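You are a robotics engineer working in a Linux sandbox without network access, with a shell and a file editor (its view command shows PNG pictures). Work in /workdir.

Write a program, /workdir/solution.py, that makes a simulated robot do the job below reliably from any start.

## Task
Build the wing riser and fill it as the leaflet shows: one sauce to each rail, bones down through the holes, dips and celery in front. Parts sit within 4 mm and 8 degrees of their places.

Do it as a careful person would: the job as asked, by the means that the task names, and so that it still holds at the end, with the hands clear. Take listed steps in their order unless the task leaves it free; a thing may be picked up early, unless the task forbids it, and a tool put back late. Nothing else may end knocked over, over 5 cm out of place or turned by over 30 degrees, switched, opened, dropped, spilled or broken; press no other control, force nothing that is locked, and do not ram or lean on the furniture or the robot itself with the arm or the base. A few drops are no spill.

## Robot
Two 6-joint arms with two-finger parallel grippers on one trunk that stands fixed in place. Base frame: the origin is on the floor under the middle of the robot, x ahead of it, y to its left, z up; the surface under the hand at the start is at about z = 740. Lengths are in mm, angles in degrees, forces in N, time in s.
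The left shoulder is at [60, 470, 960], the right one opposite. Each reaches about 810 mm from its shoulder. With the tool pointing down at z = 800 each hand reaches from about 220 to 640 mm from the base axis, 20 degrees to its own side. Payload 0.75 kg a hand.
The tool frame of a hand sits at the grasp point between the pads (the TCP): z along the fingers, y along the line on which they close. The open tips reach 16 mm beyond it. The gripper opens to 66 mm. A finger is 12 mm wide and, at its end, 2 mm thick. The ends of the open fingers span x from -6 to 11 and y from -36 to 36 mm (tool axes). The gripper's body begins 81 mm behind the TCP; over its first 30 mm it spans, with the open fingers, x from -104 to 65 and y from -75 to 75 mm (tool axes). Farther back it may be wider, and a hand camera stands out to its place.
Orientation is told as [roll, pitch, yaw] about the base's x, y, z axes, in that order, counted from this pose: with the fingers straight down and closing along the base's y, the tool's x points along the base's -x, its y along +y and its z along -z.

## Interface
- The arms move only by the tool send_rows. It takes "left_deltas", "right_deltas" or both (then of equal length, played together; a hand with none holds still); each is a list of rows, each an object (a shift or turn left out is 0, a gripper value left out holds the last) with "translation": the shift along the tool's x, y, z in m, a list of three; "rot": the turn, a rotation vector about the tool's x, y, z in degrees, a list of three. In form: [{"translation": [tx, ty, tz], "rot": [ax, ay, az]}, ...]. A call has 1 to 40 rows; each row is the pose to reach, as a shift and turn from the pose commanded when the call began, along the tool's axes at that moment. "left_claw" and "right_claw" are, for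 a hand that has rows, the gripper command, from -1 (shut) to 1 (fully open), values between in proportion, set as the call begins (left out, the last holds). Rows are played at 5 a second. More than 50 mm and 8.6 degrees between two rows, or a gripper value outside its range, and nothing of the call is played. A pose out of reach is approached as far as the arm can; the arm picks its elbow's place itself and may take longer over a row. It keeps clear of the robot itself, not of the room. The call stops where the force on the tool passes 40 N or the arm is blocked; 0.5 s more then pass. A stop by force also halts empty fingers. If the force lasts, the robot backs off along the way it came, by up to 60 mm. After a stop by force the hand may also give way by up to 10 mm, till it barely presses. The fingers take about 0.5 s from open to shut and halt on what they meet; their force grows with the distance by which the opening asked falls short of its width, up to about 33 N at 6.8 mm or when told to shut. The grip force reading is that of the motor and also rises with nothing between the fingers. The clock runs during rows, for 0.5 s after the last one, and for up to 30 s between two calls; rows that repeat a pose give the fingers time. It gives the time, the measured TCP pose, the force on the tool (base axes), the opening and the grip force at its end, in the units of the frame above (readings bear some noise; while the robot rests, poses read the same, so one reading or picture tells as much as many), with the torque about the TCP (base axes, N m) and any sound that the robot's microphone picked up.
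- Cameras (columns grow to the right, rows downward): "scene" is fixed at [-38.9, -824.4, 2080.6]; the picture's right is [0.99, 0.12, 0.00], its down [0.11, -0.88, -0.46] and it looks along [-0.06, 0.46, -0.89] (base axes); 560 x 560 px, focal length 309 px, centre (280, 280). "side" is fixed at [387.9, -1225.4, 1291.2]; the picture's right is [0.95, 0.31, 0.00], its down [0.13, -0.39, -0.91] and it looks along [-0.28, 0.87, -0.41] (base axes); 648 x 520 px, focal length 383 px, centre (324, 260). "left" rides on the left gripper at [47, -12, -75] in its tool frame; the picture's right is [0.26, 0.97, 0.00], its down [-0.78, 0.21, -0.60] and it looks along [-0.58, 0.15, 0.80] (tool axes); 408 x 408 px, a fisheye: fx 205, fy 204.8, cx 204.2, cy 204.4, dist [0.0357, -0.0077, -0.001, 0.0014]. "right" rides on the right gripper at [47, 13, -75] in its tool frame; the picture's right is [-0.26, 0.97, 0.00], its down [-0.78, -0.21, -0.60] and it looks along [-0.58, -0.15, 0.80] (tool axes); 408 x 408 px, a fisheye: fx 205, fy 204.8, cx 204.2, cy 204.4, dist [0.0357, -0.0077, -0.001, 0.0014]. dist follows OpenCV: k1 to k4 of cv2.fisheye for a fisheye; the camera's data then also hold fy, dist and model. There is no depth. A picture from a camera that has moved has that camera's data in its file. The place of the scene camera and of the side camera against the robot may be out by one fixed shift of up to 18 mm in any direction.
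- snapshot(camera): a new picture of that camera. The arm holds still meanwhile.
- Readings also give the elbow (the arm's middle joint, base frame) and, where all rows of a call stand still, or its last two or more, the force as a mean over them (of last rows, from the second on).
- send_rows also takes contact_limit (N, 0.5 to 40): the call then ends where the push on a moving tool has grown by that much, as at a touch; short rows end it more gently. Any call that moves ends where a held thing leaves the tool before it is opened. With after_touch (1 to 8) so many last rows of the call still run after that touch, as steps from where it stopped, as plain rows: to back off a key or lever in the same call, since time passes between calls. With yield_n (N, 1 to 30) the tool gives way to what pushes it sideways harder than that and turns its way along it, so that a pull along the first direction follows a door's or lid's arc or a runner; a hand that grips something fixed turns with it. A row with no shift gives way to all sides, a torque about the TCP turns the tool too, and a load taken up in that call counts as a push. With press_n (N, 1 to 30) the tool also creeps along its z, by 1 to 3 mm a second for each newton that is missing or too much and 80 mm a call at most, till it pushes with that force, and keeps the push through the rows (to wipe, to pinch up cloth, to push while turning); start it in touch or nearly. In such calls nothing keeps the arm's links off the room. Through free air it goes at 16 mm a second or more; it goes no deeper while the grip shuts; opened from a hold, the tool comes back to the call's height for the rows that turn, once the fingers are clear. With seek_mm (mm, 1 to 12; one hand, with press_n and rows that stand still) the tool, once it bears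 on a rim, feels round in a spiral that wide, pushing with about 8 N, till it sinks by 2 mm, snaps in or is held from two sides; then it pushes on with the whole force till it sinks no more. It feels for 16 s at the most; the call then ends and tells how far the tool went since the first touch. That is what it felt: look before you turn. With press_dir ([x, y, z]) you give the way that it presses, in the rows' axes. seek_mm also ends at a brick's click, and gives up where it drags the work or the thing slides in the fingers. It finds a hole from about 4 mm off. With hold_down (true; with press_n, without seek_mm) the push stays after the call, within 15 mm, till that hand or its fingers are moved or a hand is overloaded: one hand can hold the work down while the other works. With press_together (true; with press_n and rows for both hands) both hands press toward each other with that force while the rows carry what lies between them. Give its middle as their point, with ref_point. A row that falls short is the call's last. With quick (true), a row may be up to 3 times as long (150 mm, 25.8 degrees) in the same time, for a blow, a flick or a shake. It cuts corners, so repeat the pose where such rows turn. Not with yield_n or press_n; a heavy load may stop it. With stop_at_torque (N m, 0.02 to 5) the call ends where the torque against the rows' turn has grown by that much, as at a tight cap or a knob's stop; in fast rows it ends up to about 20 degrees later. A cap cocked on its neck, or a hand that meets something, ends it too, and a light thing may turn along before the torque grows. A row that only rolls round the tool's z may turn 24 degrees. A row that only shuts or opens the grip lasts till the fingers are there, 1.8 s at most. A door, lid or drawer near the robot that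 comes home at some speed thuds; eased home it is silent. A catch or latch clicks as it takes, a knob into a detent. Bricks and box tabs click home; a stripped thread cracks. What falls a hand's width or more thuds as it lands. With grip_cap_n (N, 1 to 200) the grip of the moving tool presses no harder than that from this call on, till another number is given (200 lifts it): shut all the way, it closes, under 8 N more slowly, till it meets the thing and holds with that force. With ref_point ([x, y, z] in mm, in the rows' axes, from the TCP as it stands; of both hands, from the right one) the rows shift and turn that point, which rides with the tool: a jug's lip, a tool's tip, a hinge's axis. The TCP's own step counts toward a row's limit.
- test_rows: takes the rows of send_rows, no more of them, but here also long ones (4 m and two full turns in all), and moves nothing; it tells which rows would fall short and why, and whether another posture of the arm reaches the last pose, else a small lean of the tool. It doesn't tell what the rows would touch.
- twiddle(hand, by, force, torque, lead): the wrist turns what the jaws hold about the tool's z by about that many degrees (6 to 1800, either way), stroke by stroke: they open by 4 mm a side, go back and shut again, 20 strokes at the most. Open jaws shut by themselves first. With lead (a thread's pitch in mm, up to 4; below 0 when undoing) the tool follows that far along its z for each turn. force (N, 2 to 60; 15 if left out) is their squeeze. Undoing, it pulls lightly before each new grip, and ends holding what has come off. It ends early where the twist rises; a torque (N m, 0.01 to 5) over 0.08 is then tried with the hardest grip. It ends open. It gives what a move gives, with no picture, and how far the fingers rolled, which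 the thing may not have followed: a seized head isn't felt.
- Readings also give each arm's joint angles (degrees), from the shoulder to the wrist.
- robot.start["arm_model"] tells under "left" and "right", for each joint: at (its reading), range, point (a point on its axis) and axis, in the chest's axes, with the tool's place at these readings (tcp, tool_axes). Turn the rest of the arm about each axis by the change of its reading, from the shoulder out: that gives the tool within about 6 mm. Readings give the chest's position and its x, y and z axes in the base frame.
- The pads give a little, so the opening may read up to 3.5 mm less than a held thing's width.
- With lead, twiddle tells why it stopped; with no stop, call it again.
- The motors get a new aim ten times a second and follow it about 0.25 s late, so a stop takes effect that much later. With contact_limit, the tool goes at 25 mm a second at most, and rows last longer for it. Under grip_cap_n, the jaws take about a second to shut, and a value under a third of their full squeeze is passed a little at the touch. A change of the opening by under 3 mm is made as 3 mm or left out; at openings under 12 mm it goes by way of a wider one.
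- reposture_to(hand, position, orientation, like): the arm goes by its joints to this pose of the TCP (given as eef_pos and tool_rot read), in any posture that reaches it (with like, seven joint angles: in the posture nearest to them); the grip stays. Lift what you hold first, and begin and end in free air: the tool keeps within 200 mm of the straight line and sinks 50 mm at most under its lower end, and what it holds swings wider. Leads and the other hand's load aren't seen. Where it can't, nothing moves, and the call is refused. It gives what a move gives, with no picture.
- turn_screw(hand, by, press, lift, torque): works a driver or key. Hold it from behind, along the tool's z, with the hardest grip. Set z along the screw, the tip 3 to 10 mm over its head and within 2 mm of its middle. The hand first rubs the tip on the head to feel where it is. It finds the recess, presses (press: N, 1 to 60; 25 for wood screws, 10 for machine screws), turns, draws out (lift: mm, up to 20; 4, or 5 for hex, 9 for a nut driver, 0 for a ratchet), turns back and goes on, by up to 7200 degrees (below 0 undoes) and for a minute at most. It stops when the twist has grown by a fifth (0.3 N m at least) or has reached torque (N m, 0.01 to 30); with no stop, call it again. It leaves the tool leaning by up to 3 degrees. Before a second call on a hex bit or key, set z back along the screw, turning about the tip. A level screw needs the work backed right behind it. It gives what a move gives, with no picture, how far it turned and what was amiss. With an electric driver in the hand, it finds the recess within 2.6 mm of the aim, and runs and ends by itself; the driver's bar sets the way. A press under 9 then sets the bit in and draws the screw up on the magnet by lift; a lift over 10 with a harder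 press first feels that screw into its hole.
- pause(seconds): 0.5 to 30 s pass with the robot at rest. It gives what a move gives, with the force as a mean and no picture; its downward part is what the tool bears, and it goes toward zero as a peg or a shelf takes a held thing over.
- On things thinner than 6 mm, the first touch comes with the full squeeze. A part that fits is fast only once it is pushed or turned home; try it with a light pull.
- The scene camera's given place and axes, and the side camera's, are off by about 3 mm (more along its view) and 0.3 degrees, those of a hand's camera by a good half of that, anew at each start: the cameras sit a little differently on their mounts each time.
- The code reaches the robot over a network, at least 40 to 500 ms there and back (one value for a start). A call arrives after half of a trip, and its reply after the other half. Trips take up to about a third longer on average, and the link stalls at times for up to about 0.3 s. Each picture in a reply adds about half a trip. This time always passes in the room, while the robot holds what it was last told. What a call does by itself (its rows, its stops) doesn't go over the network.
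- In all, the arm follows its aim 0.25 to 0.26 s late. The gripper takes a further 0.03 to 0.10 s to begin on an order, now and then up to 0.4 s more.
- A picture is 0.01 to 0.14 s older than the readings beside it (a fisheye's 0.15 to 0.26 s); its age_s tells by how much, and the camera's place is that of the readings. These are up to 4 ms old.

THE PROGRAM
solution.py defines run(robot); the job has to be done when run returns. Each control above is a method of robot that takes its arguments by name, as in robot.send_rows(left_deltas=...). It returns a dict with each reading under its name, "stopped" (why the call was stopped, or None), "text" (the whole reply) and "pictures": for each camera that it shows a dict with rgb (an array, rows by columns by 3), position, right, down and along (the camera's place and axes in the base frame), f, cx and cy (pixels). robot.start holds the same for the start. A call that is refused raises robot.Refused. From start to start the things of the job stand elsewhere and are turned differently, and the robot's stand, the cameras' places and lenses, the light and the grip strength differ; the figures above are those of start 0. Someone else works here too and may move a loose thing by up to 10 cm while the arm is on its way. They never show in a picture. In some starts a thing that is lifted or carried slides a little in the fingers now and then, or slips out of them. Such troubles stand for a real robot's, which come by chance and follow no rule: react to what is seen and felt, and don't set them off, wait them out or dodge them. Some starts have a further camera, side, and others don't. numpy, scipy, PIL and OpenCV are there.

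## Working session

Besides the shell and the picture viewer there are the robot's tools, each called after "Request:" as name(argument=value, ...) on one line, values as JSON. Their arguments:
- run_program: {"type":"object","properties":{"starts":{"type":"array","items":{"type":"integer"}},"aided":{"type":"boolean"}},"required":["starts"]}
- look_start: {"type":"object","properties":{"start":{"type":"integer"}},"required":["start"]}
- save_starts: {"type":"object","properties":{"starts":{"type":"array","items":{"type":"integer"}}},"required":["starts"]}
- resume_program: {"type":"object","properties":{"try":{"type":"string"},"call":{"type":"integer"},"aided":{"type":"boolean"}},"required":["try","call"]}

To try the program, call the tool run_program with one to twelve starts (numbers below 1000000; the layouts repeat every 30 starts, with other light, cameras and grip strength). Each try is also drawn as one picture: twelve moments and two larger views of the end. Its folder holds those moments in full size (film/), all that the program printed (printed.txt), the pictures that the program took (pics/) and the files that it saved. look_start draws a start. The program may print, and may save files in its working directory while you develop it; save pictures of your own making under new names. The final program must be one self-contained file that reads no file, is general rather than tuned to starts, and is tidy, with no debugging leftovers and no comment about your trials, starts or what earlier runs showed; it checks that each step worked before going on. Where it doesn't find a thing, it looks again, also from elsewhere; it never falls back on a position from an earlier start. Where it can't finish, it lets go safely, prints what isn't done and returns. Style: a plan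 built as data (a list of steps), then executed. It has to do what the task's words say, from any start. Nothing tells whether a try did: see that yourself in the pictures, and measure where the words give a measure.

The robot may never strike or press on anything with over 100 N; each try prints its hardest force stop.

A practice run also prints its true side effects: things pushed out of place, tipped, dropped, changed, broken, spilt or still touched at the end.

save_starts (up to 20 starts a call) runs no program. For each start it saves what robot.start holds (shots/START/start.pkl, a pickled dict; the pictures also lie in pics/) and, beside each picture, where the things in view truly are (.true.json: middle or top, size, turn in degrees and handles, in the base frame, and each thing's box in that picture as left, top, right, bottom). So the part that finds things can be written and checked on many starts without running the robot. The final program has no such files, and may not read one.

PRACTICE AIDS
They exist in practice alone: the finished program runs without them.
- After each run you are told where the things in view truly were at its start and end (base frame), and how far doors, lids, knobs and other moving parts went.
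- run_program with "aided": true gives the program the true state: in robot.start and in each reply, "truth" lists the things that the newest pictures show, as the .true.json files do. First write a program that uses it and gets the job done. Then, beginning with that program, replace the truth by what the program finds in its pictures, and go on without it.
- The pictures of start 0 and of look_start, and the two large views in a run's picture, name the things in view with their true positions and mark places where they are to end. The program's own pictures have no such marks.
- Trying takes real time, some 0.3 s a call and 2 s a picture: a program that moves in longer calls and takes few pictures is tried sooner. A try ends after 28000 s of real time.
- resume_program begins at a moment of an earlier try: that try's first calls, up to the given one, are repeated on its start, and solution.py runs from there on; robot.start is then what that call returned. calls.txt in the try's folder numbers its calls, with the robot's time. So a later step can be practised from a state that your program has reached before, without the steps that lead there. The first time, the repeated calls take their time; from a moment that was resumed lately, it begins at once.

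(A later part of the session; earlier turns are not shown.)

```bash
cd /workdir; cat src/a_geometry* src/b_shapes* src/c_vision*
```

```text
"""Build the wing riser and fill it as the leaflet shows.

The hand cameras match models of the parts to their pictures.  One Kalman filter holds
the poses of the parts together with the errors of both arms, so every picture also
calibrates the arm that took it.  Lengths are in mm, angles in degrees.
"""
import functools
import itertools
from collections import namedtuple

import cv2
import numpy as np
from scipy.spatial.transform import Rotation

# ---------------------------------------------------------------- geometry

X, Y, Z = np.eye(3)
RAD = np.pi / 180
TABLE = 740.0


def unit(v):
    v = np.asarray(v, float)
    return v / (np.linalg.norm(v, axis=-1, keepdims=True) + 1e-12)


def skew(v):
    return np.array([[0, -v[2], v[1]], [v[2], 0, -v[0]], [-v[1], v[0], 0]])


def rot(vector):
    """Rotation matrix of a rotation vector."""
    return cv2.Rodrigues(np.asarray(vector, float) * RAD)[0]


def rotvec(matrix):
    return Rotation.from_matrix(matrix).as_rotvec() / RAD


def angle(a, b):
    return np.arccos(np.clip(unit(a) @ unit(b), -1, 1)) / RAD


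def wrap(degrees):
    return (degrees + 180) % 360 - 180


def pose(place=(0, 0, 0), turn=None):
    m = np.eye(4)
    m[:3, 3] = place
    if turn is not None:
        m[:3, :3] = turn if np.ndim(turn) == 2 else rot(turn)
    return m


def inverse(m):
    return pose(-m[:3, :3].T @ m[:3, 3], m[:3, :3].T)


def apply(m, points):
    return np.asarray(points, float) @ m[:3, :3].T + m[:3, 3]


def shifted(m, by):
    return pose(by) @ m


def turned(m, vector, about):
    r = rot(vector)
    return pose(about - r @ about, r) @ m


def small_pose(twist):
    """Pose of a twist: a rotation vector, then a shift."""
    return pose(twist[3:], twist[:3])


def twist_of(m):
    return np.r_[rotvec(m[:3, :3]), m[:3, 3]]


def adjoint(m):
    """Carries a twist given in the frame m over to the frame in which m is given."""
    r = m[:3, :3]
    a = np.zeros((6, 6))
    a[:3, :3] = a[3:, 3:] = r
    a[3:, :3] = skew(m[:3, 3]) @ r * RAD
    return a


def blend(a, b, share):
    return pose(a[:3, 3] + share * (b[:3, 3] - a[:3, 3]),
                rot(share * rotvec(b[:3, :3] @ a[:3, :3].T)) @ a[:3, :3])


def frame(z_axis, y_hint, place=(0, 0, 0)):
    z = unit(z_axis)
    x = unit(np.cross(y_hint, z))
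    return pose(place, np.c_[x, np.cross(z, x), z])


def heading(degrees):
    return np.array([np.cos(degrees * RAD), np.sin(degrees * RAD), 0])


def bearing(v):
    return np.arctan2(v[1], v[0]) / RAD


# ---------------------------------------------------------------- kinematics

FINGERS_DOWN = np.diag([-1.0, 1, -1])
UPPER_ARM, UPPER_ARM_BEND, FOREARM, HAND = 305.85, 11.23, 300.0, 199.75
SIDE = {"left": -1, "right": 1}
OTHER = {"left": "right", "right": "left"}


def shoulder(hand):
    return np.array([60, -470.0 * SIDE[hand], 960])


def forward(hand, q):
    """The tool's pose, and each joint's axis and a point on it."""
    s = SIDE[hand]
    waist = rot(Z * s * q[0])
    forearm = waist @ rot(Y * (q[1] + q[2]))
    rolled = forearm @ rot(Z * s * q[3])
    tool = rolled @ rot(Y * q[4]) @ rot(Z * s * q[5])
    root = shoulder(hand)
    elbow = root + waist @ rot(Y * (q[1] + UPPER_ARM_BEND))[:, 2] * UPPER_ARM
    wrist = elbow + forearm[:, 2] * FOREARM
    axes = np.array([s * Z, waist[:, 1], waist[:, 1], s * forearm[:, 2], rolled[:, 1], s * tool[:, 2]])
    points = np.array([root, root, elbow, wrist, wrist, wrist])
    return pose(wrist + tool[:, 2] * HAND, tool), axes, points


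def solve(hand, tools):
    """Joint angles for tool poses (..., 4, 4), with the wrist bent forward; NaN where out of reach."""
    s = SIDE[hand]
    w = tools[..., :3, 3] - tools[..., :3, 2] * HAND - shoulder(hand)
    d = np.linalg.norm(w, axis=-1)
    waist = np.arctan2(w[..., 1], w[..., 0])
    with np.errstate(invalid="ignore"):
        line = np.arccos(w[..., 2] / d)
        upper = line - np.arccos((UPPER_ARM ** 2 + d * d - FOREARM ** 2) / (2 * UPPER_ARM * d))
        fore = line + np.arccos((FOREARM ** 2 + d * d - UPPER_ARM ** 2) / (2 * FOREARM * d))
    cw, sw, cf, sf = np.cos(waist), np.sin(waist), np.cos(fore), np.sin(fore)
    to_forearm = np.stack([np.stack([cf * cw, cf * sw, -sf], -1), np.stack([-sw, cw, 0 * sw], -1),
                           np.stack([sf * cw, sf * sw, cf], -1)], -2)
    m = to_forearm @ tools[..., :3, :3]
    upper = upper - UPPER_ARM_BEND * RAD
    return np.stack([s * waist, upper, fore - upper, s * np.arctan2(m[..., 1, 2], m[..., 0, 2]),
                     np.arccos(np.clip(m[..., 2, 2], -1, 1)), s * np.arctan2(m[..., 2, 1], -m[..., 2, 0])], -1) / RAD


# ---------------------------------------------------------------- the parts' shapes

CUES = ("walnut", "wood", "light", "yellow", "brown", "red", "bone", "green", "pale", "any")
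BOX, BALL, DRUM = range(3)


class Shape:
    """Edge samples for the cameras, and solids for occlusion and clearance.

    A sample is a point with the normals of its two faces and the colour cue of its inside.
    It counts where it lies on the outline; a rim counts whenever its first face is in view.
    """

    def __init__(self, roughness=0.15, heart=0.0):
        self.roughness, self.heart = roughness, heart * Z
        self.samples, self.solids = [], []

    def sample(self, point, first, second, cue, rim=False):
        self.samples.append([*point, *unit(first), *unit(second), CUES.index(cue), rim])

    def line(self, a, b, first, second, cue, rim=False, step=3.0):
        a, b = np.array(a, float), np.array(b, float)
        length = np.linalg.norm(b - a)
        for t in np.linspace(2, length - 2, max(int(length / step), 1)):
            self.sample(a + (b - a) * t / length, first, second, cue, rim)

    def prism(self, outline, u, v, low, high, cue, step=3.0):
        """An anticlockwise outline in the plane of u and v, drawn out along their cross product."""
        w = np.cross(u, v)
        corners = [a * u + b * v for a, b in outline]
        ends = corners[1:] + corners[:1]
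        normals = [np.cross(b - a, w) for a, b in zip(corners, ends)]
        for i, (a, b) in enumerate(zip(corners, ends)):
            self.line(a + low * w, b + low * w, -w, normals[i], cue, step=step)
            self.line(a + high * w, b + high * w, w, normals[i], cue, step=step)
            if np.cross(normals[i - 1], normals[i]) @ w > 0:
                self.line(a + low * w, a + high * w, normals[i - 1], normals[i], cue, step=step)

    def lathe(self, foot, profile, cue, around=24, step=3.0):
        """An upright body of revolution; the profile lists (radius, height) from the bottom up."""
        profile = np.array(profile, float)
        spans = np.diff(profile, axis=0)
        normals = unit(spans[:, ::-1] * [1, -1])
        half = 180 / around
        for a in np.arange(around) * 2 * half:
            def lift(flat, off=0.0):
                return flat[0] * heading(a + off) + flat[1] * Z
            for i, span in enumerate(spans):
                if i and normals[i - 1, 0] * normals[i, 1] > normals[i - 1, 1] * normals[i, 0]:
                    self.sample(foot + lift(profile[i]), lift(normals[i - 1]), lift(normals[i]), cue)
                count = int(round(abs(span[1]) / step))
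                for t in (np.arange(count) + 0.5) / max(count, 1):
                    self.sample(foot + lift(profile[i] + t * span), lift(normals[i], -half), lift(normals[i], half), cue)

    def round_hole(self, centre, radius, count):
        for a in np.arange(count) * 360 / count:
            self.sample(centre + radius * heading(a), Z, -heading(a), "light", rim=True)

    def square_hole(self, x0, x1, y0, y1, z):
        corners = np.array([[x0, y0, z], [x1, y0, z], [x1, y1, z], [x0, y1, z]])
        for a, b in zip(corners, np.roll(corners, -1, 0)):
            self.line(a, b, Z, np.cross(Z, b - a), "light", rim=True, step=4)

    def solid(self, low, high, form=BOX):
        """A box, or the ball or upright drum that fits it."""
        low, high = np.array(low, float), np.array(high, float)
        self.solids.append([*(low + high) / 2, *np.abs(high - low) / 2, form])

    def done(self):
        table, solids = np.array(self.samples).reshape(-1, 11), np.array(self.solids)
        self.points, self.first, self.second = table[:, :3], table[:, 3:6], table[:, 6:9]
        self.cue, self.rim = table[:, 9].astype(int), table[:, 10] > 0
        self.centres, self.halves, self.forms = solids[:, :3], solids[:, 3:6], solids[:, 6]
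        self.cloud = self.points[np.unique(np.round(self.points / 5), axis=0, return_index=True)[1]]
        self.low, self.high = (self.centres - self.halves).min(0), (self.centres + self.halves).max(0)
        self.middle, self.radius = (self.low + self.high) / 2, np.linalg.norm(self.high - self.low) / 2
        return self

    def outline(self, eye):
        """The samples that count as seen from here, and the way outward from each, across the line of sight."""
        view = unit(eye - self.points)
        a, b = (self.first * view).sum(1), (self.second * view).sum(1)
        index = np.flatnonzero(np.where(self.rim, a > 0.2, a * b < 0))
        a, b = a[index, None], b[index, None]
        return index, unit((self.second[index] * a - self.first[index] * b) * np.sign(a))

    def distance(self, points):
        """How far each point lies outside the solids."""
        nearest = np.full(len(points), np.inf)
        for centre, half, form in zip(self.centres, self.halves, self.forms):
            d = np.abs(points - centre)
            if form == BALL:
                gap = np.linalg.norm(d, axis=1) * (1 - 1 / (np.linalg.norm(d / half, axis=1) + 1e-9))
            else:
                d = d - half if form == BOX else np.c_[np.hypot(d[:, 0], d[:, 1]), d[:, 2]] - half[1:]
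                gap = np.linalg.norm(np.maximum(d, 0), axis=1) + np.minimum(d.max(1), 0)
            nearest = np.minimum(nearest, gap)
        return nearest


def rectangle(x, y):
    return [(-x, -y), (x, -y), (x, y), (-x, y)]


# The board's frame lies in the middle of its top, with x to its back.  The other frames lie
# under the middle of the part, but a lollipop's is in its meat, with the bone along -z.
BOARD_THICKNESS = 20.0
RISER_X, GROOVE_Y, GROOVE_DEPTH = 40.0, 98.0, 12.0
FRONT_X, POCKET_PITCH, POCKET_DEPTH, CELERY_Y = -78.0, 62.0, 5.0, 115.0
STEP_RUN, STEP_TOPS, PEG_HEIGHT = 46.0, (61.6, 81.6, 101.6), 15.4
RAIL_THICKNESS, HOLE_PITCH = 10.0, 58.0
PAN_HEIGHT = 16.0
MEAT_RADIUS, MEAT_SEAT, BONE_END = 17.3, 20.7, 64.3
CUP_RADIUS, CUP_HEIGHT = 24.4, 31.0
TRAY = TABLE + 4


def board_shape():
    s = Shape()
    s.prism(rectangle(120, 135), X, Y, -BOARD_THICKNESS, 0, "walnut", step=4)
    for side in (-1, 1):
        s.square_hole(RISER_X - 69.7, RISER_X + 69.7, side * GROOVE_Y - 5.35, side * GROOVE_Y + 5.35, 0)
        s.square_hole(FRONT_X - 37.2, FRONT_X + 37.2, side * CELERY_Y - 11.65, side * CELERY_Y + 11.65, 0)
    for k in (-1, 0, 1):
        s.round_hole(np.array([FRONT_X, k * POCKET_PITCH, 0]), 22.7, 28)
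    s.solid((-120, -135, -BOARD_THICKNESS), (120, 135, 0))
    return s.done()


def side_shape():
    s = Shape(heart=50)
    low, middle, high = STEP_TOPS
    s.prism([(-69, 0), (69, 0), (69, high), (23, high), (23, middle), (-23, middle), (-23, low), (-69, low)],
            X, Z, -4.5, 4.5, "wood")
    for k, top in enumerate(STEP_TOPS):
        x = (k - 1) * STEP_RUN
        s.solid((x - 23, -4.5, 0), (x + 23, 4.5, top))
        s.solid((x - 4, -4, top), (x + 4, 4, top + PEG_HEIGHT), DRUM)
        s.lathe(np.array([x, 0, top]), [(4, 2), (4, 12), (2.8, 14.4), (0, 15.4)], "wood", around=12)
    return s.done()


def rail_shape():
    s = Shape(heart=RAIL_THICKNESS)
    s.prism(rectangle(18, 113), X, Y, 0, RAIL_THICKNESS, "wood")
    for k in (-1, 0, 1):
        s.round_hole(np.array([0, k * HOLE_PITCH, RAIL_THICKNESS]), 7.7, 16)
    for k in (-1, 1):
        s.round_hole(np.array([0, k * GROOVE_Y, RAIL_THICKNESS]), 4.75, 12)
    s.solid((-18, -113, 0), (18, 113, RAIL_THICKNESS))
    return s.done()


def pan_shape():
    s = Shape(roughness=0.4)
    for k in (-1, 1):
        s.line((k * 65, -72, 15), (k * 65, 72, 15), Z, k * X, "light", rim=True)
        s.line((-52, k * 85, 15), (52, k * 85, 15), Z, k * Y, "light", rim=True)
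        s.solid((k * 63.5 - 1.5, -83, 0), (k * 63.5 + 1.5, 83, PAN_HEIGHT))
        s.solid((-63, k * 83.5 - 1.5, 0), (63, k * 83.5 + 1.5, PAN_HEIGHT))
    s.solid((-63, -83, 0), (63, 83, 1.5))
    return s.done()


def lollipop_shape(colour):
    s = Shape(roughness=0.6)
    s.lathe(np.zeros(3), [(5, -23), (10, -18.5), (13.5, -13.5), (16, -8), (MEAT_RADIUS, 0), (16.4, 6.5), (14, 11.5),
                          (9.5, 16.3), (4.5, 18.4), (0, 18.8)], colour)
    s.lathe(np.zeros(3), [(0, -BONE_END), (4.3, -63.7), (5.3, -60), (5.1, -56), (4.2, -51), (4.3, -25)], "bone", around=16)
    s.solid((-MEAT_RADIUS, -MEAT_RADIUS, -22), (MEAT_RADIUS, MEAT_RADIUS, 20), BALL)
    s.solid((-4.6, -4.6, -BONE_END), (4.6, 4.6, -18), DRUM)
    return s.done()


def cup_shape(colour):
    """Its glossy wall mirrors what is around, so only the rim and the dip go by colour."""
    s = Shape(roughness=0.35, heart=25)
    s.lathe(np.zeros(3), [(0, 0), (20.5, 0), (22.8, 25)], "any", around=36, step=5)
    for out in map(heading, range(0, 360, 8)):
        s.sample(CUP_RADIUS * out + (CUP_HEIGHT - 1) * Z, Z, out, "any" if colour == "pale" else colour, rim=True)
        if colour == "pale":
            s.sample(20.7 * out + 25 * Z, Z, out, colour)
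    s.solid((-23.5, -23.5, 0), (23.5, 23.5, CUP_HEIGHT), DRUM)
    return s.done()


def rests_shape():
    """What a lollipop lies on, in a frame on the tray under its meat, with the bone along -x."""
    s = Shape()
    s.solid((-53, -8, 0), (-47, 8, 9))
    for y in (-12.5, 12.5):
        s.solid((-8, y - 1.5, 0), (7, y + 1.5, 4))
    return s.done()


def celery_shape():
    s = Shape(roughness=0.4, heart=5)
    s.prism([(-4.5, 0), (4.5, 0), (9, 5), (9, 10), (-9, 10), (-9, 5)], Y, Z, -33, 33, "green")
    s.solid((-33, -8.5, 0), (33, 8.5, 9.5))
    return s.done()


# The hand in tool axes: sections of a finger (z, then x from and to, then y outward from the pad), and its boxes.
FINGER = np.array([(17, 0, 8, 0, 2.5), (0, -6, 11, 1, 8.5), (-33, -16, 18.5, 5, 21), (-41, -19, 25, 6, 27),
                   (-53, -22, 26, 6, 27), (-81, -17, 19, 6, 27)])
HAND_BOXES = [((-27, -76, -102), (27, 76, -68)), ((25, -26, -98), (68, 26, -74)),
              ((-106, -23, -128), (-25, 23, -80)), ((-38, -38, -235), (38, 38, -102))]
OPEN = 66.0


def finger_section(z):
    return [np.interp(-z, -FINGER[:, 0], column) for column in FINGER[:, 1:].T]


def box_surface(low, high, step):
    lines = [np.linspace(a, b, int(np.ceil((b - a) / step)) + 1) for a, b in zip(low, high)]
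    points = np.stack(np.meshgrid(*lines), -1).reshape(-1, 3)
    return points[((points == low) | (points == high)).any(1)]


def finger_surface(depths, step):
    return np.vstack([box_surface((x0, y0, z), (x1, y1, z), step) for z in depths for x0, x1, y0, y1 in [finger_section(z)]])


FINGER_POINTS = np.vstack([finger_surface(np.arange(17, -20, -4), 5), finger_surface(np.arange(-25, -70, -8), 11)])
BODY_OUTLINE = np.vstack([box_surface(*box, 60) for box in HAND_BOXES])
BODY_POINTS = np.vstack([box_surface(*box, step) for box, step in zip(HAND_BOXES, (11, 12, 12, 19))])


def hand_points(opening):
    finger = FINGER_POINTS + Y * opening / 2
    return np.vstack([finger, finger * [1, -1, 1], BODY_POINTS])


@functools.lru_cache(None)
def hand_shape(opening):
    s = Shape()
    for box in HAND_BOXES:
        s.solid(*box)
    for side, (near, far) in itertools.product((-1, 1), [(17, 5), (5, -10), (-10, -25), (-25, -38), (-38, -68)]):
        x0, x1, y0, y1 = finger_section((near + 2 * far) / 3)
        s.solid((x0, side * (y0 + opening / 2), far), (x1, side * (y1 + opening / 2), near))
    return s.done()


def forearm_shape():
    s = Shape()
    s.solid((-36, -36, -FOREARM), (36, 36, 0), DRUM)
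    s.done().cloud = box_surface((-28, -28, -FOREARM), (28, 28, 0), 30)
    return s


FOREARM_SHAPE, RESTS_SHAPE = forearm_shape(), rests_shape()


# ---------------------------------------------------------------- pictures

BODY_EDGE = unit([-0.19, 0, -1])


def ramp(value, zero, one):
    return np.clip((value - zero) / (one - zero), 0, 1)


def grey_point(rgb):
    """A camera's colour cast, taken from the grey room."""
    smooth = cv2.GaussianBlur(rgb, (0, 0), 1).astype(np.float32)
    grey = smooth[(rgb.max(2) < 235) & (rgb.min(2) > 80)]
    return np.median(grey / grey[:, 1:2], axis=0)


def colour_cues(rgb, grey):
    """One map for each of CUES: how much a pixel looks like that material."""
    smooth = cv2.GaussianBlur(rgb.astype(np.float32), (0, 0), 0.8)
    burnt = ramp(smooth.min(2, keepdims=True), 235, 252)
    f = np.log(smooth / (grey + (1 - grey) * burnt) + 6).astype(np.float32)
    u, v = f[..., 0] - f[..., 1], f[..., 1] - f[..., 2]
    hue, strength, level = np.arctan2(v, u) / RAD, np.hypot(u, v), f.mean(2)

    def band(a, b, c, d):
        return ramp(hue, a, b) * ramp(hue, d, c)

    maps = {
        "walnut": band(5, 20, 43, 50) * ramp(strength, 0.04, 0.1) * ramp(strength, 0.62, 0.52) * ramp(level, 2.8, 3.3),
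        "wood": band(40, 47, 92, 102) * ramp(strength, 0.1, 0.18) * ramp(strength, 0.85, 0.7),
        "light": level * 2,
        "yellow": band(60, 68, 95, 105) * ramp(strength, 0.35, 0.55),
        "brown": band(-20, 0, 30, 40) * ramp(strength, 0.1, 0.2) * ramp(strength, 0.75, 0.6),
        "red": band(-15, -3, 28, 36) * ramp(strength, 0.4, 0.62),
        "bone": band(36, 48, 92, 108) * ramp(strength, 0.06, 0.14) * ramp(strength, 0.55, 0.4) * ramp(level, 3.9, 4.4),
        "green": band(92, 101, 150, 170) * ramp(strength, 0.1, 0.22),
        "pale": band(55, 72, 115, 135) * ramp(strength, 0.02, 0.06) * ramp(strength, 0.25, 0.18) * ramp(level, 4.3, 4.7),
        "any": 0 * level,
    }
    return np.stack([maps[name] for name in CUES]).astype(np.float32)


class Picture:
    """A hand camera's picture, with its fisheye lens and a mask for the hand's own fingers."""

    def __init__(self, data, grey, mount, width):
        self.rgb = data["rgb"]
        self.focal = np.array([data["f"], data.get("fy", data["f"])])
        self.centre = np.array([data["cx"], data["cy"]])
        self.dist = np.asarray(data["dist"], float)
        self.colour = cv2.GaussianBlur(self.rgb.astype(np.float32), (0, 0), 0.6)
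        self.cues = colour_cues(self.rgb, grey)
        self.clear = self.clear_of_hand(inverse(mount), width)

    def project(self, points):
        off = np.hypot(points[..., 0], points[..., 1]) + 1e-9
        theta = np.minimum(np.arctan2(off, points[..., 2]), 1.7)
        bent = theta * np.polyval([*self.dist[::-1], 1], theta ** 2)
        return points[..., :2] * (bent / off)[..., None] * self.focal + self.centre

    def rays(self, pixels):
        flat = (np.asarray(pixels, float) - self.centre) / self.focal
        theta = bent = np.linalg.norm(flat, axis=-1, keepdims=True) + 1e-9
        for _ in range(5):
            theta = bent / np.polyval([*self.dist[::-1], 1], theta ** 2)
        return np.concatenate([flat / bent * np.sin(theta), np.cos(theta)], -1)

    def clear_of_hand(self, to_camera, width):
        mask = np.zeros(self.rgb.shape[:2], np.uint8)
        cv2.circle(mask, tuple(np.round(self.centre).astype(int).tolist()), int(1.13 * self.focal[0]), 1, -1)
        for side, depths in itertools.product((-1, 1), [(17, 0, -16, -33), (-33, -41, -53, -81)]):
            finger = (finger_surface(depths, 8) + Y * width / 2) * [1, side, 1]
            pixels = np.round(self.project(apply(to_camera, finger))).astype(np.int32)
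            cv2.fillConvexPoly(mask, cv2.convexHull(pixels), 0)
        rows, columns = np.indices(mask.shape)
        mask[self.rays(np.dstack([columns, rows])) @ (to_camera[:3, :3] @ BODY_EDGE) > 0] = 0
        mask[[0, -1]] = mask[:, [0, -1]] = 0
        return cv2.erode(mask, np.ones((5, 5), np.uint8)).astype(np.float32)


def lookup(image, pixels):
    """The image's values at an array of pixels, 0 outside it."""
    flat = np.asarray(pixels, np.float32)
    return cv2.remap(image, flat if flat.ndim == 3 else flat[None], None, cv2.INTER_LINEAR)[slice(None) if flat.ndim == 3 else 0]


def hidden(points, eye, bodies):
    """Which points lie behind one of the bodies, each a shape and its pose."""
    out = np.zeros(len(points), bool)
    for shape, where in bodies:
        back = inverse(where)
        start = apply(back, eye)
        way = apply(back, points) - start
        reach = 1 - 1.0 / np.linalg.norm(way, axis=1)
        nearest = np.clip(((shape.middle - start) * way).sum(1) / (way * way).sum(1), 0, 1)
        near = np.flatnonzero(np.linalg.norm(start + way * nearest[:, None] - shape.middle, axis=1) < shape.radius)
        if not len(near):
            continue
        for centre, half, form in zip(shape.centres, shape.halves, shape.forms):
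            scale = half * {BALL: 0.92, DRUM: [0.7, 0.7, 1], BOX: 1}[form] - 0.3
            o, d = (start - centre) / scale, way[near] / scale + 1e-12
            if form == BALL:
                t = np.clip(-(d @ o) / (d * d).sum(1), 0, reach[near])
                out[near] |= np.linalg.norm(o + d * t[:, None], axis=1) < 1
            else:
                a, b = (-1 - o) / d, (1 - o) / d
                enter, leave = np.minimum(a, b).max(1), np.maximum(a, b).min(1)
                out[near] |= (enter < leave) & (enter < reach[near]) & (leave > 0)
    return out


Match = namedtuple("Match", "twist information seen edges inside misfit")
NO_MATCH = Match(None, None, 0, 0.0, 0.0, 0.0)
SPREAD = np.random.default_rng(0).standard_normal((400, 6))


class Outline:
    """The visible edge samples of a shape at one pose, and the edges that the picture has near them."""

    def __init__(self, picture, shape, in_camera, others, covariance):
        eye = inverse(in_camera)[:3, 3]
        index, outward = shape.outline(eye)
        pixels = picture.project(apply(in_camera, shape.points[index]))
        kept = np.unique(np.round(pixels / 3.5), axis=0, return_index=True)[1]
        kept = kept[lookup(picture.clear, pixels[kept]) > 0.99] if len(kept) else kept
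        kept = kept[~hidden(apply(in_camera, shape.points[index[kept]]), np.zeros(3), others + [(shape, in_camera)])]
        self.count = len(kept)
        if self.count < 6:
            return
        index, outward = index[kept], outward[kept]
        points = shape.points[index]
        along = np.cross(outward, unit(eye - points))
        self.pixels = picture.project(apply(in_camera, points))
        tangent = unit(picture.project(apply(in_camera, points + 0.05 * along)) - self.pixels)
        self.normal = tangent[:, ::-1] * [1, -1]
        gain = ((picture.project(apply(in_camera, points + 0.05 * outward)) - self.pixels) * self.normal).sum(1) / 0.05
        self.normal *= np.sign(gain)[:, None]
        self.gain = np.abs(gain)
        self.slope = np.c_[np.cross(points, outward) * RAD, outward] * self.gain[:, None]
        self.spread = np.sqrt(np.einsum("ij,jk,ik->i", self.slope, covariance, self.slope))
        self.cue, self.index = shape.cue[index], index
        self.search(picture, int(np.clip(3 * np.percentile(self.spread, 80) + 3, 4, 45)))

    def search(self, picture, reach):
        steps = np.arange(-reach - 3, reach + 4)
        across = self.pixels[:, None] + self.normal[:, None] * steps[:, None]
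        sideways = self.normal[:, None, ::-1] * [1, -1]
        colour = sum(lookup(picture.colour, across + k * sideways) for k in (-1, 0, 1)) / 3
        cue = np.zeros(across.shape[:2], np.float32)
        for k in np.unique(self.cue):
            cue[self.cue == k] = lookup(picture.cues[k], across[self.cue == k])
        clear = lookup(picture.clear, across) > 0.99
        change = np.linalg.norm(colour[:, 2:] - colour[:, :-2], axis=2)
        before, here, after = change[:, 1:-3], change[:, 2:-2], change[:, 3:-1]
        inner, outer = (cue[:, :-6] + cue[:, 1:-5]) / 2, (cue[:, 6:] + cue[:, 5:-1]) / 2
        peak = (here >= before) & (here > after) & clear[:, 1:-5] & clear[:, 5:-1]
        fitting = np.where(self.cue[:, None] == CUES.index("any"), 0.8, ramp(inner - outer, 0.12, 0.5))
        self.strength = peak * ramp(here, 4, 16) * fitting
        self.offset = steps[3:-3] + np.clip((before - after) / (2 * (before - 2 * here + after) - 1e-6), -0.5, 0.5)
        self.inner, self.outer, self.reach = inner, outer, reach

    def scores(self, shifts, blur):
        """How well the edges agree with each row of predicted shifts."""
        soft = np.zeros_like(self.strength)
        size = int(2.5 * blur) + 1
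        padded = np.pad(self.strength, ((0, 0), (size, size)))
        for k in range(-size, size + 1):
            soft = np.maximum(soft, padded[:, size + k:padded.shape[1] - size + k] * np.exp(-0.5 * (k / blur) ** 2))
        column = np.clip(np.round(shifts).astype(int) + self.reach, 0, 2 * self.reach)
        return soft[np.arange(self.count), column].sum(-1)

    def refine(self, twist, prior, stiffness, noise, widths):
        """Robust least squares against a prior twist; gives the twist, its information and each sample's share."""
        rows = np.arange(self.count)
        for width in widths:
            shift = self.slope @ twist
            share = self.strength / (1 + ((self.offset - shift[:, None]) / (width * noise[:, None])) ** 2) ** 2
            best = share.argmax(1)
            share, target = share[rows, best], self.offset[rows, best]
            weighted = self.slope * (share / (max(width / 2, 1) * noise) ** 2)[:, None]
            information = weighted.T @ self.slope
            twist = np.linalg.solve(information + stiffness, weighted.T @ target + stiffness @ prior)
        return twist, information, share


def match(picture, shape, in_camera, others, covariance):
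    """Fit a shape to a picture; the covariance and the twist found are in the shape's frame."""
    stiffness = np.linalg.inv(covariance)
    total, spread = np.zeros(6), covariance
    for _ in range(4):
        outline = Outline(picture, shape, in_camera @ small_pose(total), others, spread)
        if outline.count < 6:
            return NO_MATCH
        noise = np.hypot(0.6, shape.roughness * outline.gain)
        width = np.percentile(outline.spread, 70)
        starts = [np.zeros(6)]
        if width > 1.5:
            tries = SPREAD @ np.linalg.cholesky(spread).T
            score = outline.scores(tries @ outline.slope.T, max(1.2, width / 3)) - (SPREAD ** 2).sum(1)
            starts += list(tries[np.argsort(-score)[:4]])
        widths = np.geomspace(max(width, 3), 2, 8)
        fits = [outline.refine(start, -total, stiffness, noise, widths) for start in starts]
        step, information, share = max(fits, key=lambda f: f[2].sum() - 0.5 * (total + f[0]) @ stiffness @ (total + f[0]))
        total = twist_of(small_pose(total) @ small_pose(step))
        shift = outline.slope @ step
        if np.abs(shift).max() < 2.5:
            break
        spread = 6 * np.linalg.inv(information + 5 * stiffness)
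    at = np.arange(outline.count), np.clip(np.round(shift).astype(int) + outline.reach, 0, 2 * outline.reach)
    coloured, fits = ~np.isin(outline.cue, [CUES.index("light"), CUES.index("any")]), share > 0.25
    telling = fits | ~coloured | (np.minimum(outline.inner[at], outline.outer[at]) < 0.6)
    return Match(total, information, int(telling.sum()), fits.sum() / max(telling.sum(), 1),
                 outline.inner[at][coloured].mean() if coloured.any() else 1.0, total @ stiffness @ total)
```

```bash
cd /workdir; cat src/d_world* src/e_kinds*
```

```text
# ---------------------------------------------------------------- the filter

# An arm's errors: joint offsets, sag under its weight, the camera's mount, the stand, and play in the joints.
OFFSET, SAG, MOUNT, STAND, PLAY = slice(0, 6), slice(6, 10), slice(10, 16), slice(16, 22), slice(22, 28)
ARM_SPREAD = np.r_[1.0, 1.0, 1.0, 3.5, 3.5, 3.5, [1.2] * 4, [0.2] * 3, 1.3, 1.3, 2.5, 0.4, 0.4, 0.1, [2.5] * 3,
                   0.07, 0.09, 0.11, 0.25, 0.2, 0.2]
PICTURE_FLOOR = np.diag([0.08] * 6) ** 2


def spread_of(*sigmas):
    return np.diag(np.square(sigmas, dtype=float))


class Thing:
    """A part, with its pose in the frame of its parent: the room (None), a hand, or another part."""

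    def __init__(self, kind, shape, states, colour=None):
        self.kind, self.shape, self.states, self.colour = kind, shape, states, colour
        self.parent, self.local = None, np.eye(4)
        self.step, self.views, self.width, self.origin = None, 0, 0.0, None

    def __str__(self):
        return f"{self.colour} {self.kind}" if self.colour else self.kind


class World:
    """An extended Kalman filter over the errors of both arms and the poses of the parts."""

    def __init__(self, mounts, joints):
        self.mounts, self.joints = mounts, dict(joints)
        self.errors = {hand: np.zeros(len(ARM_SPREAD)) for hand in SIDE}
        self.states = {hand: np.arange(len(ARM_SPREAD)) + k * len(ARM_SPREAD) for k, hand in enumerate(SIDE)}
        self.covariance = spread_of(*ARM_SPREAD, *ARM_SPREAD)
        self.things, self.widths = [], dict.fromkeys(SIDE, OPEN)

    # ------------------------------------------------------------ arms

    @staticmethod
    def bending(hand, q):
        """How far each unit of sag turns each joint."""
        tool, axes, points = forward(hand, q)
        masses = [(apply(tool, -110 * Z), 1.0, 4), (points[3], 0.5, 2), (points[2], 1.0, 1)]
        table = np.zeros((6, 4))
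        for joint, scale in zip(range(1, 5), (1000, 400, 90, 90)):
            moment = sum(mass * (at - points[joint]) for at, mass, last in masses if joint <= last)
            table[joint, joint - 1] = (moment[1] * -axes[joint, 0] + moment[0] * axes[joint, 1]) / scale
        return table

    def stand(self, hand):
        root = pose(shoulder(hand))
        return root @ small_pose(self.errors[hand][STAND]) @ inverse(root)

    def joint_error(self, hand, q):
        e = self.errors[hand]
        return e[OFFSET] + e[PLAY] + self.bending(hand, q) @ e[SAG]

    def tool(self, hand, q=None):
        """Where the tool truly is at these joint readings."""
        q = self.joints[hand] if q is None else q
        return self.stand(hand) @ forward(hand, q + self.joint_error(hand, q))[0]

    def readings_for(self, hand, tool):
        """The joint readings at which the tool truly is at this pose; NaN out of reach."""
        true = solve(hand, inverse(self.stand(hand)) @ tool)
        if np.isnan(true).any():
            return true
        return true - self.joint_error(hand, true - self.joint_error(hand, true))

    def mount(self, hand):
        return self.mounts[hand] @ small_pose(self.errors[hand][MOUNT])

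    def camera(self, hand):
        return self.tool(hand) @ self.mount(hand)

    def moved(self, hand, q, shaken=False):
        """Take new joint readings; the play is drawn anew as far as the joints have turned."""
        kept = np.exp(-np.abs(q - self.joints[hand]).sum() / 25 - 2 * shaken) * 0.97
        play = self.states[hand][PLAY]
        self.errors[hand][PLAY] *= kept
        self.covariance[play] *= kept
        self.covariance[:, play] *= kept
        self.covariance[play, play] += (1 - kept ** 2) * ARM_SPREAD[PLAY] ** 2
        self.joints[hand] = q

    # ------------------------------------------------------------ poses and their slopes

    def where(self, node):
        if node is None:
            return np.eye(4)
        return self.tool(node) if node in SIDE else self.where(node.parent) @ node.local

    def slope(self, node):
        """How the node's pose, as a twist in the base frame, changes with the filter's states."""
        if node is None:
            return np.zeros((6, len(self.covariance)))
        if node not in SIDE:
            slope = self.slope(node.parent)
            slope[:, node.states] = adjoint(self.where(node))
            return slope
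        q, states, slope = self.joints[node], self.states[node], self.slope(None)
        _, axes, points = forward(node, q + self.joint_error(node, q))
        joints = np.vstack([axes.T, np.cross(points, axes).T * RAD])
        slope[:, states[OFFSET]] = slope[:, states[PLAY]] = joints
        slope[:, states[SAG]] = joints @ self.bending(node, q)
        slope[:, states[STAND]] = adjoint(pose(shoulder(node)))
        return slope

    def camera_slope(self, hand):
        slope = self.slope(hand)
        slope[:, self.states[hand][MOUNT]] = adjoint(self.camera(hand))
        return slope

    def doubt(self, node, against, at):
        """The covariance of the node's pose against another's, as a twist in the frame `at`."""
        slope = adjoint(inverse(at)) @ (self.slope(node) - self.slope(against))
        return slope @ self.covariance @ slope.T

    # ------------------------------------------------------------ things

    def create(self, kind, shape, colour=None):
        """A thing that has its states in the filter, but is not among the things found yet."""
        count = len(self.covariance)
        self.covariance = np.pad(self.covariance, (0, 6))
        return Thing(kind, shape, np.arange(count, count + 6), colour)

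    def put(self, thing, parent, local, spread):
        """Forget what was known of the thing, and start from this pose."""
        thing.parent, thing.local = parent, local
        self.covariance[thing.states] = self.covariance[:, thing.states] = 0
        self.loosen(thing, spread)

    def loosen(self, thing, spread):
        self.covariance[np.ix_(thing.states, thing.states)] += spread

    def attach(self, thing, parent):
        """Let the thing ride on another parent from where it is."""
        where = self.where(thing)
        change = np.eye(len(self.covariance))
        change[thing.states] = adjoint(inverse(where)) @ (self.slope(thing) - self.slope(parent))
        self.covariance = change @ self.covariance @ change.T
        thing.parent, thing.local = parent, inverse(self.where(parent)) @ where

    def forearm(self, hand, q=None):
        _, axes, points = forward(hand, self.joints[hand] if q is None else q)
        return frame(SIDE[hand] * axes[3], axes[1], points[3])

    def bodies(self, hand, without=()):
        """The shapes and poses of all that is about a hand, with the other arm."""
        other = OTHER[hand]
        return ([(thing.shape, self.where(thing)) for thing in self.things if thing not in without]
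                + [(hand_shape(round(self.widths[other])), self.tool(other)), (FOREARM_SHAPE, self.forearm(other))])

    def fixtures(self):
        """The rests on which the lollipops lie or lay."""
        lying = [self.where(thing) if thing.origin is None else thing.origin for thing in self.things if thing.kind == "lollipop"]
        return [(RESTS_SHAPE, pose([*where[:2, 3], TRAY], Z * bearing(where[:3, 2]))) for where in lying]

    def held(self, hand):
        return next((thing for thing in self.things if thing.parent == hand), None)

    # ------------------------------------------------------------ measurements

    def correct(self, slope, information, pull, shrink=True):
        """Take in a measurement of slope @ states, given in information form."""
        shared = self.covariance @ slope.T
        gain = shared @ np.linalg.inv(np.eye(len(pull)) + information @ slope @ shared)
        step = gain @ pull
        for hand in SIDE:
            self.errors[hand] += step[self.states[hand]]
        for thing in self.things:
            thing.local = thing.local @ small_pose(step[thing.states])
        if shrink:
            self.covariance -= gain @ information @ shared.T
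            self.covariance = (self.covariance + self.covariance.T) / 2

    def pin(self, thing, against, local, sigmas):
        """Take in that the thing has this pose in another's frame, within these sigmas of its own twist."""
        where = self.where(thing)
        slope = adjoint(inverse(where)) @ (self.slope(thing) - self.slope(against))
        information = np.diag(1 / np.square(sigmas, dtype=float))
        self.correct(slope, information, information @ twist_of(inverse(where) @ self.where(against) @ local))

    def compare(self, hand, picture, thing, extra=0.0):
        """Match the thing to the picture without taking the result in."""
        camera, where = self.camera(hand), self.where(thing)
        slope = adjoint(inverse(where)) @ (self.slope(thing) - self.camera_slope(hand))
        spread = slope @ self.covariance @ slope.T + PICTURE_FLOOR + extra
        others = [(shape, inverse(camera) @ at) for shape, at in self.bodies(hand, [thing])]
        return match(picture, thing.shape, inverse(camera) @ where, others, spread), slope, spread

    def observe(self, hand, picture, thing, edges=0.45, inside=0.55):
        """Match the thing to the picture and take the result in, if it fits; gives the match and whether it did."""
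        for again in (True, True, False):
            found, slope, spread = self.compare(hand, picture, thing)
            if found.seen < 12 or found.edges < edges or found.inside < inside or found.misfit > 45:
                return found, False
            pull = (found.information + np.linalg.inv(spread)) @ found.twist
            damping = np.linalg.inv(np.eye(6) + found.information @ PICTURE_FLOOR)
            far = again and (np.abs(found.twist[:3]).max() > 3 or np.abs(found.twist[3:]).max() > 12)
            self.correct(slope, damping @ found.information, damping @ pull, shrink=not far)
            if not far:
                return found, True


# ---------------------------------------------------------------- how each kind of part is handled

Grip = namedtuple("Grip", "pose width cost")


def grips(point, closing, width, leans, cost=0.0, down=-Z, depth=6.0, lean_cost=0.3):
    """Grips that close along one line and lean about it; the point lies `depth` beyond the TCP."""
    for lean, flip in itertools.product(leans, (1, -1)):
        along = rot(unit(closing) * lean) @ down
        yield Grip(frame(along, flip * np.asarray(closing), np.asarray(point) - depth * along), width,
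                   cost + lean_cost * (lean / 60) ** 2)


def pan_grips():
    for y in (-30, -15, 0, 15, 30):
        yield from grips((-62.5, y, 8), X, 3, range(-60, 61, 10), cost=(y / 40) ** 2, depth=11)


def side_grips():
    spots = [(x, STEP_TOPS[int((x + 69) // STEP_RUN)] - 20) for x in (-54, -36, -10, 10, 36, 54)]
    for x, z in spots + [(-50, 25), (50, 30), (50, 55)]:
        yield from grips((x, 0, z), Y, 9, range(-180, 180, 12), cost=((x - 8) / 90) ** 2, lean_cost=0.05)


def rail_grips():
    for y in range(-75, 76, 15):
        yield from grips((0, y, 5), X, 36, range(-72, 73, 6), cost=(y / 80) ** 2, depth=8)


def rail_hooks():
    """A fingertip in each of two neighbouring holes."""
    for y in (-HOLE_PITCH / 2, HOLE_PITCH / 2):
        yield from grips((0, y, 4), Y, HOLE_PITCH - 5, range(-32, 33, 4), depth=17, lean_cost=6)


def board_hooks():
    """A fingertip in the middle pocket, the other before the board."""
    yield from grips((FRONT_X - 33, 0, -4), X, 30, range(-32, 33, 4), depth=17, lean_cost=6)


def lollipop_grips():
    yield from grips((0, 0, 0), Y, 2 * MEAT_RADIUS, range(30, 131, 6), lean_cost=0)
    yield from grips((0, 0, -37), Y, 9, range(60, 151, 10), cost=0.2, depth=10, lean_cost=0)


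def cup_grips():
    yield from grips((0, 0, 24), Y, 2 * CUP_RADIUS, range(0, 71, 7), lean_cost=0.6, depth=4)


def celery_grips():
    for x in (-25, -18, -9, 0, 9, 18, 25):
        yield from grips((x, 0, 7), Y, 18, range(-96, 97, 4), cost=(x / 35) ** 2, depth=12)


# turns: how many turns about z leave it the same; squeeze: grip force; gap: room beside it for each open finger;
# lift: how far it rises to come free; entry: how far over its place it is lined up; play: how closely;
# drop: how far over it it is let go; watch: points that the other hand's camera keeps in view meanwhile;
# tilts: turns from which it settles into its place by itself.
Kind = namedtuple("Kind", "shape grips turns squeeze gap lift entry play drop watch tilts", defaults=[None, ()])
KINDS = {
    "pan": Kind(pan_shape, list(pan_grips()), 2, 40, 9, 30, 10, 1.0, 0),
    "side": Kind(side_shape, list(side_grips()), 1, 40, 8, 25, GROOVE_DEPTH + 4, 0.6, 0,
                 watch=[(x, y, 14) for x in (-72, -30, 30, 72) for y in (-8, 8)]),
    "rail": Kind(rail_shape, list(rail_grips()), 2, 40, 5, 25, PEG_HEIGHT + 4, 0.9, 0,
                 watch=[(x, y, 12) for x in (-8, 8) for y in (-98, -50, 50, 98)], tilts=[Y * a for a in (-6, -3, 3, 6)]),
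    "lollipop": Kind(lollipop_shape, list(lollipop_grips()), 36, 5, 6, 35, BONE_END - MEAT_SEAT + 5, 1.2, 0),
    "cup": Kind(cup_shape, list(cup_grips()), 36, 10, 6, 25, POCKET_DEPTH + 5, 1.0, 0),
    "celery": Kind(celery_shape, list(celery_grips()), 2, 6, 5, 25, POCKET_DEPTH + 6, 1.3, POCKET_DEPTH,
                   tilts=[X * a for a in (-20, -10, 10, 20)]),
}


def symmetries(kind):
    count = KINDS[kind].turns
    return np.array([pose(turn=Z * 360 * k / count) for k in range(count)])


def lift_of(thing):
    """How far a part has to rise to come free: of the tray, or of the board if it has been put there."""
    kind = KINDS[thing.kind]
    return kind.lift if thing.origin is None else max(kind.lift, kind.entry + 5)


def opening_for(kind, width):
    return min(OPEN, width + 2 * KINDS[kind].gap)
```

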